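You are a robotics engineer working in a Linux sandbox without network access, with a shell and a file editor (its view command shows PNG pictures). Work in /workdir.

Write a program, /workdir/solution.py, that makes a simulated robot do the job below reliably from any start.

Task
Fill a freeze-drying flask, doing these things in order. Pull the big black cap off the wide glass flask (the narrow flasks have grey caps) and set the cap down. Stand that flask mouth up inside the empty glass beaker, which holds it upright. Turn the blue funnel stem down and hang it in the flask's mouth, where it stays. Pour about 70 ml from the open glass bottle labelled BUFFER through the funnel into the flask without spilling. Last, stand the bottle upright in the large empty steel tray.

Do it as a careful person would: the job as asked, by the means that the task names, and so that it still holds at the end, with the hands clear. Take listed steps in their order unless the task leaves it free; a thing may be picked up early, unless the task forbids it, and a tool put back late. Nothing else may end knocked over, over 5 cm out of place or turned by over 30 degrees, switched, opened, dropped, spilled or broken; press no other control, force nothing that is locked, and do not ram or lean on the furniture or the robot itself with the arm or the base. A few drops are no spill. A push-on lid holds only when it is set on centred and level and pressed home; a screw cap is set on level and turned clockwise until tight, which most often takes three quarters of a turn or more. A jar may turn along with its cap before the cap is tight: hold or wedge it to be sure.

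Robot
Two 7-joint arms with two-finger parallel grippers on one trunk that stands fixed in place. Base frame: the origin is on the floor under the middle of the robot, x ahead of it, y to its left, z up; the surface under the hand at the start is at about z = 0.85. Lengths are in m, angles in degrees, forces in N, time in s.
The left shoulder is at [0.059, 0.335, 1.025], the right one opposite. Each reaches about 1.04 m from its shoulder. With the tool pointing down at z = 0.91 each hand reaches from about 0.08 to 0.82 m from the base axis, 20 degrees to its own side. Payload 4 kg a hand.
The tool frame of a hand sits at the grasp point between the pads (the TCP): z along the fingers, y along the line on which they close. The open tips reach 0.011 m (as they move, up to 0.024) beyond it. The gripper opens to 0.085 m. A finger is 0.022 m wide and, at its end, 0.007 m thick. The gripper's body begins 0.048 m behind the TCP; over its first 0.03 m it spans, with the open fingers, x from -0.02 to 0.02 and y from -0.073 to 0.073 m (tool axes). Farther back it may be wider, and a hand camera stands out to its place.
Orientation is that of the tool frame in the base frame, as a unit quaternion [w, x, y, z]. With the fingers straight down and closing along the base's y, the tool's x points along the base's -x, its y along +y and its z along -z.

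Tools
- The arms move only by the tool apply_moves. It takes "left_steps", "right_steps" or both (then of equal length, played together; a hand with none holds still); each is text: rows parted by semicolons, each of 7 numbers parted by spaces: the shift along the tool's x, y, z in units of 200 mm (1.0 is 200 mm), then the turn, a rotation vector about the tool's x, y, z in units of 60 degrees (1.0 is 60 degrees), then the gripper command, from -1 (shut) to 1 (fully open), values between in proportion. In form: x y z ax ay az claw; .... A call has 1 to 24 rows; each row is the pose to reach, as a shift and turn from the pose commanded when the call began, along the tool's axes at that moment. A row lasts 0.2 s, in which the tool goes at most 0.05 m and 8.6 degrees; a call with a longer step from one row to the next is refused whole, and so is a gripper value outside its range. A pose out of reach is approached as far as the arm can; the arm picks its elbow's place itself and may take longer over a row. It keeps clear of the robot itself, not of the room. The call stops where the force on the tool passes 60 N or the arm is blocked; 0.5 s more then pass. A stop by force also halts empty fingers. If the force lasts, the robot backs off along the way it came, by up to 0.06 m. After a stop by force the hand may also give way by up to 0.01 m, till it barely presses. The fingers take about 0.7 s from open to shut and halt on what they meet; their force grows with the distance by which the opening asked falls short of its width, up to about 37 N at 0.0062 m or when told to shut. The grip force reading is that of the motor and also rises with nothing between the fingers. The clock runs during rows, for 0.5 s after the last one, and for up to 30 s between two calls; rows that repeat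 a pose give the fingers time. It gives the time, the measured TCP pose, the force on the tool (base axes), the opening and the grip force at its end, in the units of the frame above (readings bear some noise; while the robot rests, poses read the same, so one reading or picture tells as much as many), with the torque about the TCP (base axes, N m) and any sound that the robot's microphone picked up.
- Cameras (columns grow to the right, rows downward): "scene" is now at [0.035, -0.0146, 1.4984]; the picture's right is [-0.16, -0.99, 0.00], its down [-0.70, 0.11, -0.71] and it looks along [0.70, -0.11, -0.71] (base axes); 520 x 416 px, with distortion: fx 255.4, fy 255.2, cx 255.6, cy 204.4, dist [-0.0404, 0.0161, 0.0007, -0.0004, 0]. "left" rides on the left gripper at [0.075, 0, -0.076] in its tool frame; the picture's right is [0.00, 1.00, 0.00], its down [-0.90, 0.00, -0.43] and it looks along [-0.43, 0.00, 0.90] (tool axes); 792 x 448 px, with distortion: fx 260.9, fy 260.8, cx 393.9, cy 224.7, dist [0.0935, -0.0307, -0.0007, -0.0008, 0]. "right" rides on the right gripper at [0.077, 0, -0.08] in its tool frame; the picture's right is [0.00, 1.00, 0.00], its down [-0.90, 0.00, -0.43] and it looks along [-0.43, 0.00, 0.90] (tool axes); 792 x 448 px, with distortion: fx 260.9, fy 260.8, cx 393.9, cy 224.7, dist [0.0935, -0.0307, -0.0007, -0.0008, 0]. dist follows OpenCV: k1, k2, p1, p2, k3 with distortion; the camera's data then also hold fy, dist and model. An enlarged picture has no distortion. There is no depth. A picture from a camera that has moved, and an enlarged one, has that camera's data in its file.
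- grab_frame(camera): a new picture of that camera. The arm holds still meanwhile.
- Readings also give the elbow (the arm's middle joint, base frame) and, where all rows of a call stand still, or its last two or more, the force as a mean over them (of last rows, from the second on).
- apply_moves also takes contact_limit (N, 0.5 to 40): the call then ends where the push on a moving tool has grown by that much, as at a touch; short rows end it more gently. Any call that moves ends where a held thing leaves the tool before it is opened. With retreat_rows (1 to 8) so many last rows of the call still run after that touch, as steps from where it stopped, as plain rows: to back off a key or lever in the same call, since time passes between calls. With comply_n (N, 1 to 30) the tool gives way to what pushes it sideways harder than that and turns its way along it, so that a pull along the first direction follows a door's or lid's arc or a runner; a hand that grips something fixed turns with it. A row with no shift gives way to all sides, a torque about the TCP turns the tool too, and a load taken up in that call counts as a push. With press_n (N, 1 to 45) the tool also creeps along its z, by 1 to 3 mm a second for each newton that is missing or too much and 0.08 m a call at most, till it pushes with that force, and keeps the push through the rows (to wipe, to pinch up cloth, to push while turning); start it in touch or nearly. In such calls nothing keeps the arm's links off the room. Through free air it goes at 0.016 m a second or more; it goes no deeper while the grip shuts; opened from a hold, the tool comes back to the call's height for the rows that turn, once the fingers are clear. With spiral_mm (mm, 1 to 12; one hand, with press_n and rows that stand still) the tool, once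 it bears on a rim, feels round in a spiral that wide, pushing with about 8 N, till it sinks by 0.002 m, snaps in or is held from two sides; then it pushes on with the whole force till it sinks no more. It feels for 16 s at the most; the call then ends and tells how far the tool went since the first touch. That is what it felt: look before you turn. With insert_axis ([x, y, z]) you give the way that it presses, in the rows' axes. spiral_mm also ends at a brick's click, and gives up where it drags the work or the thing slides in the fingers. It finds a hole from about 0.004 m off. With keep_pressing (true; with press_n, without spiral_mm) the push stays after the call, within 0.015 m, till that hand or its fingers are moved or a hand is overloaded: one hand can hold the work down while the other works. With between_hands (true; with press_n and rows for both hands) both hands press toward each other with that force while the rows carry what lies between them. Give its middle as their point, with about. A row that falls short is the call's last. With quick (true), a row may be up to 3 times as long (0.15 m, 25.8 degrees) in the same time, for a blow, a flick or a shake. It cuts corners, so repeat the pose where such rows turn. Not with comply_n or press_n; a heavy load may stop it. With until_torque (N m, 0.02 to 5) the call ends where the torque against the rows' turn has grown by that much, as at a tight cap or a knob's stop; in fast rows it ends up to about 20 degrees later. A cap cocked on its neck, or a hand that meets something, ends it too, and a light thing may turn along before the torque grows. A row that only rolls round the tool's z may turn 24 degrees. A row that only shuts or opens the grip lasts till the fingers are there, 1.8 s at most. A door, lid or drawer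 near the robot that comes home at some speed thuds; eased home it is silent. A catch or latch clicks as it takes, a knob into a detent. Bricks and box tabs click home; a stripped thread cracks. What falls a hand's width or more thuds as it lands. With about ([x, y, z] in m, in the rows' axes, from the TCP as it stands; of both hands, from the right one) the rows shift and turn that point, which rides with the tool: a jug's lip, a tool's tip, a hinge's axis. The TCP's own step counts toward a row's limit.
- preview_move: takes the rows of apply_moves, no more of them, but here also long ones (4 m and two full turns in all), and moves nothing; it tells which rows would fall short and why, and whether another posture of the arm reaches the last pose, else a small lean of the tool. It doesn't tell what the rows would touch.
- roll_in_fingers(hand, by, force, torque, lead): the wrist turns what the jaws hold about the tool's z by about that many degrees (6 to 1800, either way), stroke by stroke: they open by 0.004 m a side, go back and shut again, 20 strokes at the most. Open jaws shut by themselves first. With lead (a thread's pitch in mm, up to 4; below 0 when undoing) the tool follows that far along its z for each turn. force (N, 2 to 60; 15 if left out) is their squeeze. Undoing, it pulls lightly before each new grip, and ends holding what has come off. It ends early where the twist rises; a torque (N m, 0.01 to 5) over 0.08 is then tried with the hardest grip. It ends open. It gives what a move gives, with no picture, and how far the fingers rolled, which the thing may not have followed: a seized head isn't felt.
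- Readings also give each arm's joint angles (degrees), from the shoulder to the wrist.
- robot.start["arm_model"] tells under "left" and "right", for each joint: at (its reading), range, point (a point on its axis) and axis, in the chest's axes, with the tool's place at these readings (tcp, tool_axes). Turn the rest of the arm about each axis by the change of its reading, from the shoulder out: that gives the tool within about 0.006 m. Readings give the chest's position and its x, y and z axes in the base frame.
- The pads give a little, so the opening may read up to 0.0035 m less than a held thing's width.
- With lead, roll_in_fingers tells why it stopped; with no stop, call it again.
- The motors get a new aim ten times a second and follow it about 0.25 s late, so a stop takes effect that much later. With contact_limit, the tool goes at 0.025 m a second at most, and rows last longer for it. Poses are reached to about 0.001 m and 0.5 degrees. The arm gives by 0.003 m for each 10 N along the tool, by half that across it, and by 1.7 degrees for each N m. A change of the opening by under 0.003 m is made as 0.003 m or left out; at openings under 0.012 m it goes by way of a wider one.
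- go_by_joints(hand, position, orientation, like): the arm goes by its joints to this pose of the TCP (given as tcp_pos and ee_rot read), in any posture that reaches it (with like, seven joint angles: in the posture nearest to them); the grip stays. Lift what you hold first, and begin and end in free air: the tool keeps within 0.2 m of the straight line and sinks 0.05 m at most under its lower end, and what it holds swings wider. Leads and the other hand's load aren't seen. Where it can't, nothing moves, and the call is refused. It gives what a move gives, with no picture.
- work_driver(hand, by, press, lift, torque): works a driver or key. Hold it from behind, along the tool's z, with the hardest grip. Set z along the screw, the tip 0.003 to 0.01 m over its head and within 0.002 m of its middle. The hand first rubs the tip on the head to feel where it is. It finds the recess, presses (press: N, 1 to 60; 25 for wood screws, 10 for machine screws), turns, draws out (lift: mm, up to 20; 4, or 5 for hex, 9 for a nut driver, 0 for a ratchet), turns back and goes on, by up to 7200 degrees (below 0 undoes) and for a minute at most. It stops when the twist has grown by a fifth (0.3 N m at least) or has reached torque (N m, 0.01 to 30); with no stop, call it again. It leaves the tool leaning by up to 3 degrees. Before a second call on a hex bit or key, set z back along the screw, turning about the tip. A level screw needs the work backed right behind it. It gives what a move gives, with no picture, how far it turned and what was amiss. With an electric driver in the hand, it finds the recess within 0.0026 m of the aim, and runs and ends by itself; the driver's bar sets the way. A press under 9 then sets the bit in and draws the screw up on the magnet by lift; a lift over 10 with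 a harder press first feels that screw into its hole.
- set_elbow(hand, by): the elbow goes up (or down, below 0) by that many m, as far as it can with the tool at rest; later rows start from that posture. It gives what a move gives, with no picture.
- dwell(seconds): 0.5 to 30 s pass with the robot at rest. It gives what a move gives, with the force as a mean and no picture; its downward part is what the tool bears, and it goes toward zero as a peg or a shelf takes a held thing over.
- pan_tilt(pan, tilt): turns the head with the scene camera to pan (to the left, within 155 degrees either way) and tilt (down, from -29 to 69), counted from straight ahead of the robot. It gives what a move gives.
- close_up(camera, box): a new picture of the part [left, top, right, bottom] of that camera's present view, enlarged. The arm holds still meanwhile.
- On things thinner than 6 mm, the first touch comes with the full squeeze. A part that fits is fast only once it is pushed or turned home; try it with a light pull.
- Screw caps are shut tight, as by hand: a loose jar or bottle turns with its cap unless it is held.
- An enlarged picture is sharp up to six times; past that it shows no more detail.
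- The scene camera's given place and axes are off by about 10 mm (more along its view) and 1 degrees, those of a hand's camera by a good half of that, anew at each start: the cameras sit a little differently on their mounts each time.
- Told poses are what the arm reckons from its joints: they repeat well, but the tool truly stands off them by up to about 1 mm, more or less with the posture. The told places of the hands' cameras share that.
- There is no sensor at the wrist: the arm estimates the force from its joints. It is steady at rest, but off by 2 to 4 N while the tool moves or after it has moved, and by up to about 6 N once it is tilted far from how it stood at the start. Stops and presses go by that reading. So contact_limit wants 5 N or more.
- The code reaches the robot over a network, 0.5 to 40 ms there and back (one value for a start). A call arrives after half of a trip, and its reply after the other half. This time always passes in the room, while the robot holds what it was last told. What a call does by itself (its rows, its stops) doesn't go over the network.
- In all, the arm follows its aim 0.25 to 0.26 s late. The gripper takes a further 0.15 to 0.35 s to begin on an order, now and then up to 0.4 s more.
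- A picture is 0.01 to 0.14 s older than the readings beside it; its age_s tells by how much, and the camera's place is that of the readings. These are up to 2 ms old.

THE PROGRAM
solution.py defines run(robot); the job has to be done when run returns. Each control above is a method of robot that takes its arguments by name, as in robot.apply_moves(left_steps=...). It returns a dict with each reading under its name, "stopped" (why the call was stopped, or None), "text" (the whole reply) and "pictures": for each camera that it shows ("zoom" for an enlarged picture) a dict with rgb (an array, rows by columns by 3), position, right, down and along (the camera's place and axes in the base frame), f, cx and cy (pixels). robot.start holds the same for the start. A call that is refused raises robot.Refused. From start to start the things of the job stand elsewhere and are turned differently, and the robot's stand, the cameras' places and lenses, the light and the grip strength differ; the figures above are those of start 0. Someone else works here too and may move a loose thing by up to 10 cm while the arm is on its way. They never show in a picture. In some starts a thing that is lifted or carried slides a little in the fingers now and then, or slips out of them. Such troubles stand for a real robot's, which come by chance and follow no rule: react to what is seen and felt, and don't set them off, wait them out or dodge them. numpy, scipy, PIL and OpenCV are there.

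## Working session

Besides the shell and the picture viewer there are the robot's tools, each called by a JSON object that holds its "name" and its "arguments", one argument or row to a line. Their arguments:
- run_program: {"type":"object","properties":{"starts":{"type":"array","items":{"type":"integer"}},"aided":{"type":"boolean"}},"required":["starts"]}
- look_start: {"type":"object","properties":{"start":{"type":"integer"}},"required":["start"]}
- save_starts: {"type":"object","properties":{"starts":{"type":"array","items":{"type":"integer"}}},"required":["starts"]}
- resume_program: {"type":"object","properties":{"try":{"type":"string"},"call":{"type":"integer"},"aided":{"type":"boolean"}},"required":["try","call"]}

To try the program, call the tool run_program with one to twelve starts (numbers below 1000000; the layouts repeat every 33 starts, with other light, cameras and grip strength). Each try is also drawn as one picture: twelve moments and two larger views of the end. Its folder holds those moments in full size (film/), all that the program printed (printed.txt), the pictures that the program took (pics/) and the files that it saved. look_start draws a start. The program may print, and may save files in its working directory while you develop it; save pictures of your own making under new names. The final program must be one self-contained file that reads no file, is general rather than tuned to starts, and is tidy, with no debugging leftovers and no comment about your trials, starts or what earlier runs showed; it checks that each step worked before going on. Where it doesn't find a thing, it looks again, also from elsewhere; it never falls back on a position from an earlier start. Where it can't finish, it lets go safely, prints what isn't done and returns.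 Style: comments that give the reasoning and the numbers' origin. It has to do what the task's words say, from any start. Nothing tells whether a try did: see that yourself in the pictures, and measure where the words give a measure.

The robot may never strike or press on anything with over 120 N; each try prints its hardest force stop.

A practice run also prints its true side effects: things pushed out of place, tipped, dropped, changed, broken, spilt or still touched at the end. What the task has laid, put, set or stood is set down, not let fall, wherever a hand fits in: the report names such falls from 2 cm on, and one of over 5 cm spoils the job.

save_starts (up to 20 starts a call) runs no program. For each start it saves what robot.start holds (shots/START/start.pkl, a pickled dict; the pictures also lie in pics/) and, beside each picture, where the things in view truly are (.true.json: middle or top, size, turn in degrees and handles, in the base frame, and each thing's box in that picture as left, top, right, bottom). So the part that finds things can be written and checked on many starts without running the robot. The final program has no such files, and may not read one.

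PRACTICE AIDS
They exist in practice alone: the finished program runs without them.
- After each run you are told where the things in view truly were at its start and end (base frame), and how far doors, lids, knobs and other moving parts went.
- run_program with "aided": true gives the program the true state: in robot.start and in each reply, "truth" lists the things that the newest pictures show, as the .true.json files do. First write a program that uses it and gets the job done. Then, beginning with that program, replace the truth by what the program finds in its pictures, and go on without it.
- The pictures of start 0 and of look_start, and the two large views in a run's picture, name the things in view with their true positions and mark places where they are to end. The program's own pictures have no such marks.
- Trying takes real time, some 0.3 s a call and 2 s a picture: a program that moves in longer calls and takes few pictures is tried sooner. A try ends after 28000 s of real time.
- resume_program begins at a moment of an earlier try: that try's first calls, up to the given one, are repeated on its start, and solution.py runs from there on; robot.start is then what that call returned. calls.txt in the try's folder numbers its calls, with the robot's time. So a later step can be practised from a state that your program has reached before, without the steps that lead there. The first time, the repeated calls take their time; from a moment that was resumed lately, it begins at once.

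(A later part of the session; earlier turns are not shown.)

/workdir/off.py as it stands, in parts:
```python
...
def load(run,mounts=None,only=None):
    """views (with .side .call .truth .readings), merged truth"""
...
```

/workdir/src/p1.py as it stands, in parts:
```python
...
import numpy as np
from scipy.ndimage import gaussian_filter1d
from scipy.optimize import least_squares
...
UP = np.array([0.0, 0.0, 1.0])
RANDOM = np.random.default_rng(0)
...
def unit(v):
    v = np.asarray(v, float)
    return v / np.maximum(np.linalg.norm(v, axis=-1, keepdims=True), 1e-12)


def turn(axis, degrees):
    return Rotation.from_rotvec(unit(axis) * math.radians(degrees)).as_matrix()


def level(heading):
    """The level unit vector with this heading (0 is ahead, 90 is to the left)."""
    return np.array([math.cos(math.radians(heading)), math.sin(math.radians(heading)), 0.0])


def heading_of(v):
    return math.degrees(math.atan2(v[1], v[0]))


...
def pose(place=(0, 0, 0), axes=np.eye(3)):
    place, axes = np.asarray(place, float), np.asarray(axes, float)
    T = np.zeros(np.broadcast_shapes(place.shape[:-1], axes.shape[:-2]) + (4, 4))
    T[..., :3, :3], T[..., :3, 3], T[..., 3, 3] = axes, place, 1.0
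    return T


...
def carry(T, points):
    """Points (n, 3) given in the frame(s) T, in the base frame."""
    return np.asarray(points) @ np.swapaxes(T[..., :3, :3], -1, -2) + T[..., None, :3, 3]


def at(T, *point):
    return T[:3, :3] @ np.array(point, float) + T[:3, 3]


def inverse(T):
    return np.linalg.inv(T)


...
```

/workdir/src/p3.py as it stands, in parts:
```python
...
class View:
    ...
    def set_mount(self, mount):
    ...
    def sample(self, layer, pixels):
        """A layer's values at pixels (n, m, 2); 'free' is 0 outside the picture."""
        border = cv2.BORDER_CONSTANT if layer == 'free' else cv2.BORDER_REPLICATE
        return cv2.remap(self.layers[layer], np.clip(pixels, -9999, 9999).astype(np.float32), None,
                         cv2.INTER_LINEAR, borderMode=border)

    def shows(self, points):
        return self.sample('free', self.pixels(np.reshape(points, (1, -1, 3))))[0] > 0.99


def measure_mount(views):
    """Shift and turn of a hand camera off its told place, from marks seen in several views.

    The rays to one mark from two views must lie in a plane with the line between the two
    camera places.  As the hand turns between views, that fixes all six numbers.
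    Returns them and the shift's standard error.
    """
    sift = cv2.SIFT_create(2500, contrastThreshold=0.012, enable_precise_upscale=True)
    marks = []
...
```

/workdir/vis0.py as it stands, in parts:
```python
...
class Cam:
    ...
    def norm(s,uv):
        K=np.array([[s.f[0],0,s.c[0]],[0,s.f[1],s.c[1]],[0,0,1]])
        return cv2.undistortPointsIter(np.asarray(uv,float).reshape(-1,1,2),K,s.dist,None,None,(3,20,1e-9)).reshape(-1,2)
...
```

View /workdir/tmp/s.png

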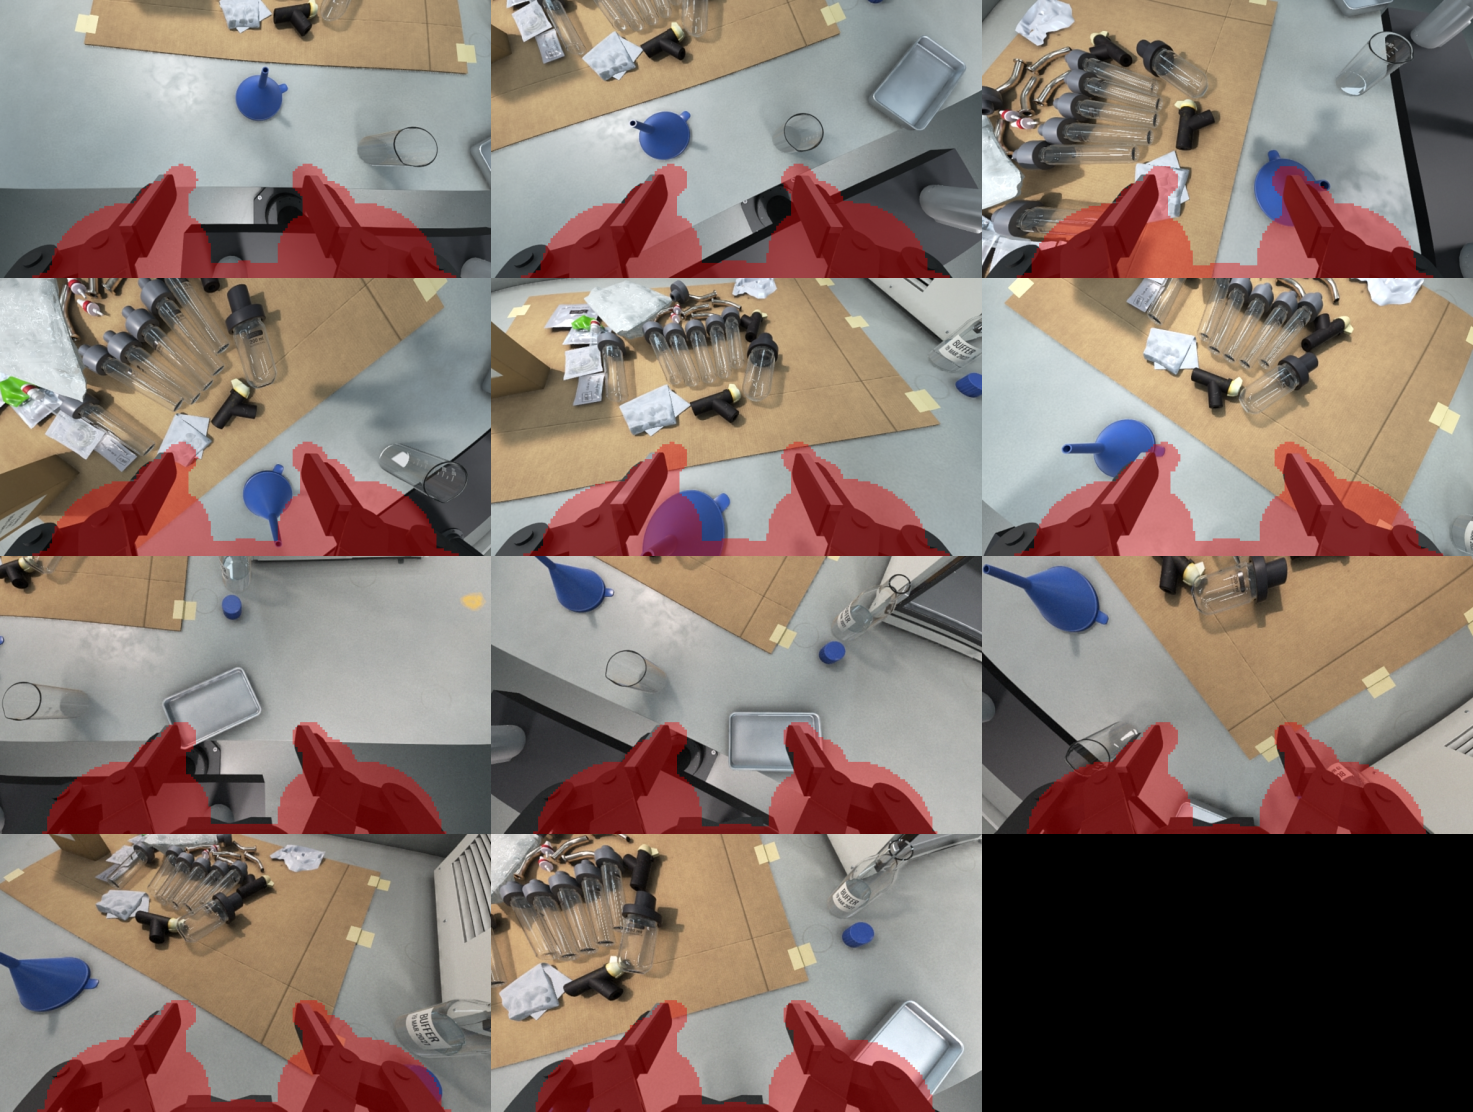

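View /workdir/tmp/s2.png

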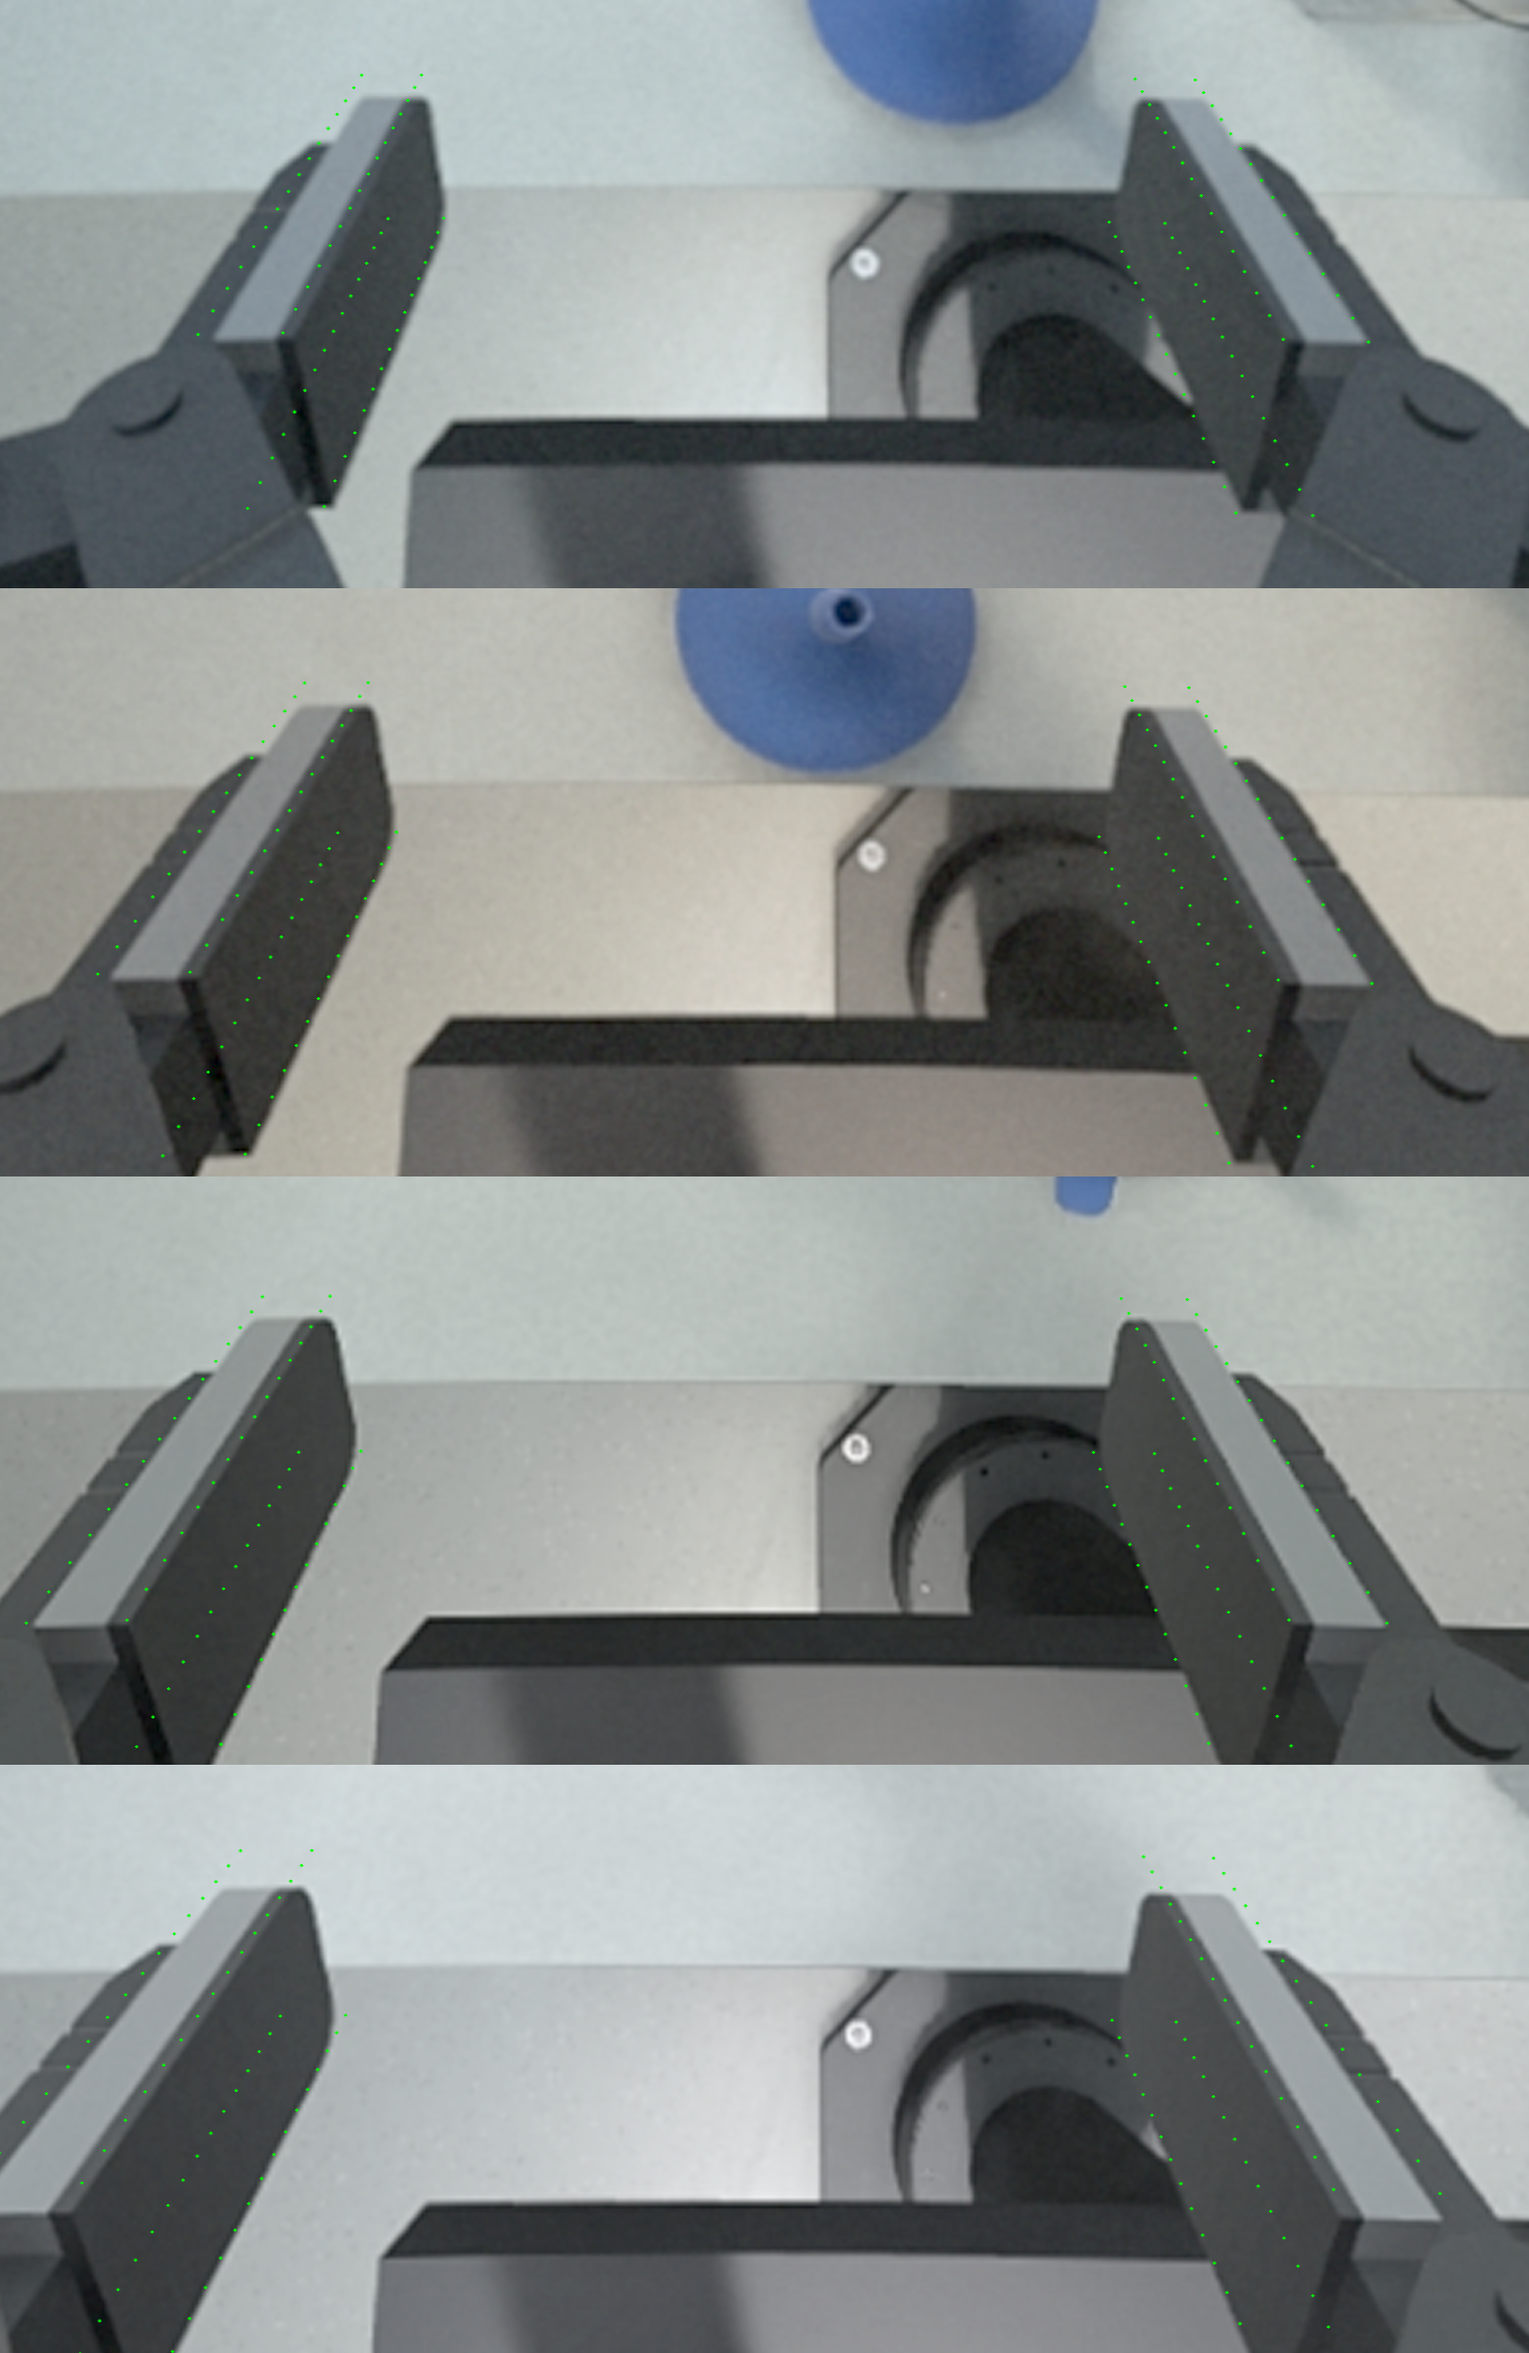

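```bash
cd /workdir/src && python - <<'E'
s=open('p3.py').read()
i=s.index('def measure_mount'); head,cal=s[:i],s[i:]
fit='''# ---------------------------------------------------------------- fitting outlines

# The kinds of line that things show in a picture: the layer to read, and the contrast
# (a difference of logarithms) that counts as half sure.
KINDS = {'rim': ('grey', 0.12),       # a thin dark line, as the cut edge of glass
         'dark': ('grey', 0.30),      # darker inside than outside
         'blue': ('blue', 0.25),      # bluer inside
         'brown': ('brown', 0.05),    # redder inside
         'edge': ('grey', 0.10)}      # any step, as at the side of glass or steel


def evidence(kind, inside, on, outside):
    """The contrast that three samples across a line give for that kind of line."""
    contrast = {'rim': lambda: np.minimum(inside, outside) - on, 'dark': lambda: outside - inside,
                'edge': lambda: abs(outside - inside)}.get(kind, lambda: inside - outside)()
    return np.maximum(contrast, 0)


class Lines:
    """Lines fixed on a thing, as points with tangents and outward directions."""

    def __init__(self, kind, points, tangents, outward, width=0.0):
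        self.kind, self.width = kind, width
        self.marks = np.array(points, float), unit(tangents), unit(outward)

    def seen_from(self, eye):
        return self.marks


def circle(count):
    angles = np.linspace(0, 2 * np.pi, count, endpoint=False)
    return np.column_stack([np.cos(angles), np.sin(angles), np.zeros(count)])


def rim(radius, z, width, kind='rim'):
    out = circle(60)
    return Lines(kind, out * radius + UP * z, np.cross(UP, out), out, width)


def straight_lines(kind, segments, spacing):
    """Lines from (start, end, outward) triples."""
    points, tangents, outward = [], [], []
    for a, b, out in np.array(segments, float):
        n = max(2, round(np.linalg.norm(b - a) / spacing))
        points += [a + (b - a) * (k + 0.5) / n for k in range(n)]
        tangents += [b - a] * n
        outward += [out] * n
    return Lines(kind, points, tangents, outward)


class Outline:
    """The silhouette of a round body, given by its (radius, height) profile from foot to top."""

    def __init__(self, kind, profile, ends=(True, True)):
        self.kind, self.width, self.ends = kind, 0.0, ends
        self.profile = np.array([(0, profile[0][1]), *profile, (0, profile[-1][1])], float)

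    def seen_from(self, eye):
        away, height = max(math.hypot(*eye[:2]), 1e-6), eye[2]
        spin = turn(UP, heading_of(eye))
        runs = np.diff(self.profile, axis=0)
        normals = unit(runs[:, ::-1] * [1, -1])
        # A band of the surface faces the eye where the cosine of the azimuth, times this
        # slope, passes this offset.
        slope = normals[:, 0] * away
        offset = (normals * (self.profile[:-1] - [0, height])).sum(1)
        marks = []
        for k, (r, z) in enumerate(self.profile[:-1]):
            if abs(offset[k]) < slope[k]:                 # the band has two silhouette lines
                n = max(1, round(np.linalg.norm(runs[k]) / 0.003))
                shares = (np.arange(n)[:, None] + 0.5) / n
                for side in (1, -1):
                    out = level(side * math.degrees(math.acos(offset[k] / slope[k])))
                    along = out * runs[k, 0] + UP * runs[k, 1]
                    marks.append([out * r + UP * z + along * shares, np.tile(along, (n, 1)),
                                  np.tile(out * normals[k, 0] + UP * normals[k, 1], (n, 1))])
            if k > 0 and (k > 1 or self.ends[0]) and (k < len(runs) - 1 or self.ends[1]):
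                out = circle(max(12, round(2 * np.pi * r / 0.003)))      # a corner ring, in part
                out = out[(out[:, 0] * slope[k - 1] > offset[k - 1]) != (out[:, 0] * slope[k] > offset[k])]
                both = normals[k - 1] + normals[k]
                marks.append([out * r + UP * z, np.cross(UP, out), out * both[0] + UP * both[1]])
        points, tangents, outward = (np.concatenate([np.zeros((0, 3))] + [m[i] for m in marks]) @ spin.T
                                     for i in range(3))
        # Keep the points beside which the sight passes the whole body.
        sight = unit(points - eye)
        across = unit(np.cross(sight, tangents))
        across *= np.sign((across * outward).sum(1))[:, None]
        ray = (points + 0.001 * across)[:, None] + sight[:, None] * np.linspace(-0.12, 0.12, 81)[:, None]
        body = np.interp(ray[..., 2], self.profile[1:-1, 1], self.profile[1:-1, 0], left=0, right=0)
        keep = ~(np.hypot(ray[..., 0], ray[..., 1]) < body).any(1)
        return points[keep], unit(tangents[keep]), across[keep]


@dataclass
class Match:
    """A fitted pose; per part of the shape, how well the pictures show it (0 to 1) and in how many views."""
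    pose: np.ndarray
    scores: np.ndarray
    cover: np.ndarray


def read_across(view, part, T, reach, masked=True):
    """Read a picture across a part's lines, up to `reach` m to either side.

    Returns the points, the change of their place in the readings per metre of shift, the
    readings as 0 to 1 for a line at each place, and the share of the part that is in view.
    """
    points, tangents, outward = part.seen_from(at(inverse(T), *view.eye))
    points, tangents, outward = carry(T, points), tangents @ T[:3, :3].T, outward @ T[:3, :3].T
    pixels = view.pixels(points)
    gain = np.stack([view.pixels(points + e * 1e-4) - pixels for e in np.eye(3)], -1) / 1e-4
    along = unit((gain @ tangents[..., None])[..., 0])
    across = along[:, ::-1] * [1, -1]
    out = np.cross(unit(points - view.eye), tangents)
    out *= np.sign((out * outward).sum(1))[:, None]
    across *= np.where(((gain @ out[..., None])[..., 0] * across).sum(1) < 0, -1, 1)[:, None]
    gain = (across[:, None] @ gain)[:, 0]
    if masked:
        keep = view.shows(points) if len(points) else np.zeros(0, bool)
    else:
        keep = ((pixels > 2) & (pixels < np.array(view.rgb.shape[1::-1]) - 3)).all(1)
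    if keep.sum() < 4:
        return None
    points, pixels, along, across, gain, outward = (
        a[keep] for a in (points, pixels, along, across, gain, outward))
    scale = np.median(np.linalg.norm(gain, axis=1))                   # pixels per metre
    half = part.width * abs((gain * outward).sum(1))[:, None] / 2     # half the line's width
    places = np.arange(-int(2 * reach * scale) - 8, int(2 * reach * scale) + 9) / 2
    layer, half_sure = KINDS[part.kind]
    slide = min(0.0007 * scale, 2.0)

    def read(extra):                  # averaged along the line, against grain
        line = pixels[:, None] + (places + extra)[..., None] * across[:, None]
        values = sum(view.sample(layer, line + k * slide * along[:, None]) for k in (-1, 0, 1)) / 3
        return gaussian_filter1d(values, max(1.0, float(np.median(half))), axis=1, mode='nearest')

    contrast = evidence(part.kind, read(-half - 1.3), read(0.0), read(half + 1.3))
    # Strong lines count little more than clear ones, and each keeps a sharp peak.
    peak = maximum_filter1d(contrast, 9, axis=1)
    return points, gain * 2, contrast ** 2 / ((peak + 1e-6) * (peak + half_sure)), keep.mean()


def fit(parts, T, views, spread, frame=None, masked=True):
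    """Move pose T until the parts' lines lie on those of the pictures.

    `spread` gives how far T may be off, as three shifts (m) and three turns (degrees) along
    and about the axes of `frame`; by default the base axes at the thing.  The search draws
    random changes and closes in on the best, so that stray lines do not hold it.
    """
    frame = pose(T[:3, 3]) if frame is None else frame
    spread = np.concatenate([spread[:3], np.radians(spread[3:])])
    total, start = np.zeros(6), T
    for share in (1.0, 0.3, 0.1, 0.0):
        rows, tables, owners, cover = [], [], [], np.zeros(len(parts))
        for view, (number, part) in itertools.product(views, enumerate(parts)):
            reach = 2.5 * share * (spread[:3].max() + 0.08 * spread[3:].max())
            found = read_across(view, part, T, reach, masked)
            if found:
                points, gain, table, seen = found
                rows.append(np.hstack([gain @ frame[:3, :3],
                                       np.cross(points - frame[:3, 3], gain) @ frame[:3, :3]]) * spread)
                tables.append(table)
                owners += [number] * len(points)
                cover[number] += seen
        if not rows:
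            return Match(T, np.zeros(len(parts)), cover)
        middle = max(t.shape[1] for t in tables) // 2 + 1
        table = np.vstack([np.pad(t, ((0, 0), (middle - t.shape[1] // 2,) * 2)) for t in tables])
        rows, every = np.vstack(rows), np.arange(len(table))
        if share == 0:
            best = table[:, middle - 2:middle + 3].max(1)             # within a pixel
            counts = np.bincount(owners, minlength=len(parts))
            return Match(T, np.bincount(owners, best, len(parts)) / np.maximum(counts, 1), cover)
        mean, scatter = np.zeros(6), np.eye(6) * share ** 2
        for _ in range(12):
            draws = RANDOM.multivariate_normal(mean, scatter, 300, method='cholesky')
            places = draws @ rows.T
            blurred = cv2.GaussianBlur(table, (0, 0), max(0.8, 0.3 * np.median(places.std(0))), sigmaY=0.01)
            blurred /= max(blurred.max(), 1e-6)
            worth = blurred[every, np.clip(np.rint(places).astype(int) + middle, 0, 2 * middle)].sum(1)
            elite = draws[np.argsort(1.5 * ((draws + total) ** 2).sum(1) - worth)[:36]]
            mean, scatter = elite.mean(0), 0.8 * np.cov(elite.T) + 0.2 * scatter
        total += mean
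        change = pose((total * spread)[:3], Rotation.from_rotvec((total * spread)[3:]).as_matrix())
        T = frame @ change @ inverse(frame) @ start


def search(part, rest, views, turns=(0,), around=None, count=4):
    """Likely poses of a thing that lies as at pose `rest`, but elsewhere on the bench and turned.

    The pictures are laid onto the level plane through the part, in cells of 2 mm, and the part's
    lines as seen from above are tried at every cell.
    """
    low, high = ((0.2, -0.68), (1.04, 0.68)) if around is None else (around[:2] - 0.22, around[:2] + 0.22)
    cell, ways = 0.002, 24
    points, _, outward = part.seen_from(at(inverse(rest), 0, 0, 30))
    points, outward = carry(rest, points), outward @ rest[:3, :3].T
    grid = np.mgrid[low[0]:high[0]:cell, low[1]:high[1]:cell].transpose(1, 2, 0)
    plane = np.dstack([grid, np.full(grid.shape[:2], points[:, 2].mean())])
    layer, half_sure = KINDS[part.kind]
    maps, weight = np.zeros((ways, *grid.shape[:2]), np.float32), np.full(grid.shape[:2], 0.5, np.float32)
    for view in views:
        pixels = view.pixels(plane)
        values = view.sample(layer, pixels)
        free = cv2.erode(view.sample('free', pixels), np.ones((5, 5)))
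        weight += free
        for k, (dx, dy, _) in enumerate(circle(ways) * 1.8):
            inside, outside = (cv2.warpAffine(values, np.array([[1, 0, s * dy], [0, 1, s * dx]]),
                                              values.shape[::-1]) for s in (1, -1))
            contrast = evidence(part.kind, inside, values, outside)
            maps[k] += cv2.dilate(contrast / (contrast + half_sure), np.ones((2, 2))) * free
    margin = math.ceil(np.hypot(points[:, 0], points[:, 1]).max() / cell) + 1
    maps = np.pad(maps / weight, ((0, 0), (margin, margin), (margin, margin)))
    best, best_turn = np.zeros_like(weight), np.zeros_like(weight)
    for degrees in turns:
        R = turn(UP, degrees)
        score = np.zeros_like(weight)
        for (i, j, _), out in zip(np.rint(points @ R.T / cell).astype(int) + margin, outward @ R.T):
            score += maps[round(heading_of(out) * ways / 360) % ways, i:i + len(score), j:j + score.shape[1]]
        best_turn[score > best] = degrees
        best = np.maximum(best, score)
    poses = []
    for _ in range(count):
        i, j = np.unravel_index(best.argmax(), best.shape)
        poses.append(pose([*grid[i, j], 0], turn(UP, best_turn[i, j])) @ rest)
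        best[max(i - 8, 0):i + 9, max(j - 8, 0):j + 9] = 0
    return poses


# ---------------------------------------------------------------- the cameras' true places

'''
open('p3.py','w').write(head+fit+cal)
s=open('p1.py').read().replace('import gaussian_filter1d','import gaussian_filter1d, maximum_filter1d'); open('p1.py','w').write(s)
E
cd /workdir; cat > t_fing.py <<'E'
from off import *
def segs(g,zt=.0075,xt=.011,zi=.011,xl=-.011,zr=-.0265,th=.007):
    S={}
    for nm,f in dict(top=lambda s:((xt,s*(g/2+.001),zt),(xt,s*(g/2+.006),zt),(1,0,1)),
      tip=lambda s:((.006,s*g/2,zi),(-.006,s*g/2,zi),(0,-s,1)),
      low=lambda s:((xl,s*g/2,.005),(xl,s*g/2,-.022),(-1,-s,0)),
      out=lambda s:((xt,s*(g/2+th),.006),(xt,s*(g/2+th),0),(1,s,0)),
      rear=lambda s:((xt,s*(g/2+.0015),zr),(xt,s*(g/2+.006),zr),(1,0,1)),
      inn=lambda s:((xt,s*(g/2+.001),.004),(xt,s*(g/2+.001),-.024),(0,s,0))).items():
        for s in(1,-1): S[nm,s]=straight_lines('dark',[f(s)],.001)
    return S
if __name__=='__main__':
  for side in('left','right'):
    rows=[]
    for s in range(6):
        V,T=load(f'011_start{s}'); V=[v for v in V if v.side==side]; m,e=measure_mount(V); row=[]
        for v in V: v.set_mount(m)
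        for k,part in segs(V[0].gap).items():
            acc=0
            for v in V:
                r=read_across(v,part,v.tool,.004,False)
                if r: t=r[2]; mid=t.shape[1]//2; acc=acc+t[:,mid-20:mid+21].mean(0); sc=np.linalg.norm(r[1],axis=1).mean()
            row.append((np.argmax(acc)-20)/sc*1000)
        rows.append(row)
    print([k for k in segs(.085)]); print(np.round(rows,1)); print(np.round(np.mean(rows,0),2))
E
python t_fing.py
```

```text
[('top', 1), ('top', -1), ('tip', 1), ('tip', -1), ('low', 1), ('low', -1), ('out', 1), ('out', -1), ('rear', 1), ('rear', -1), ('inn', 1), ('inn', -1)]
[[-0.2 -0.4 -0.7  0.2 -0.6  0.6 -4.2 -1.3  0.  -0.3  0.6 -0.4]
 [-0.4 -0.4 -0.4  0.2 -0.4  0.4 -0.4 -1.  -0.3 -0.4  0.5 -0.4]
 [-0.2 -0.2  0.2 -0.2  0.4 -0.2 -0.9 -0.2  0.1  0.1 -0.2  0.5]
 [ 0.   0.  -0.4  0.2 -0.6  0.2  0.  -0.6 -0.1 -0.1  0.8  0.2]
 [-0.7 -0.4 -1.1 -0.2 -0.8  0.  -4.1 -0.4 -0.7 -0.6  1.1  0.2]
 [-1.7 -1.7 -1.  -0.9  0.2  0.2 -0.9 -1.1 -1.9 -1.9  0.  -0.2]]
[-0.53 -0.53 -0.56 -0.12 -0.31  0.2  -1.75 -0.74 -0.48 -0.53  0.48 -0.01]
[('top', 1), ('top', -1), ('tip', 1), ('tip', -1), ('low', 1), ('low', -1), ('out', 1), ('out', -1), ('rear', 1), ('rear', -1), ('inn', 1), ('inn', -1)]
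[[-0.8 -0.6 -2.6  1.  -2.2  1.1 -3.2 -1.5 -1.2 -0.8  2.1 -0.8]
 [-0.6 -0.6 -0.2 -0.6  0.2 -0.2 -0.7 -0.5 -0.5 -0.5 -0.2  0.3]
 [-3.9  0.2  0.8  0.4  0.4  0.2 -1.1 -0.9  0.9  0.7 -0.2 -0.2]
 [ 1.  -3.9  1.2  1.2  0.6  0.6  0.2  0.4  1.6  1.4 -0.5 -0.5]
 [-1.9 -1.7 -0.6 -2.1  0.6 -0.8 -1.  -3.6 -2.6 -2.4 -0.2  1.2]
 [-0.2 -0.2  2.   0.   1.9 -0.2 -2.6 -0.7  0.8  0.8 -1.8  0. ]]
[-1.07 -1.12  0.1  -0.02  0.24  0.12 -1.4  -1.15 -0.17 -0.12 -0.12  0.01]
```

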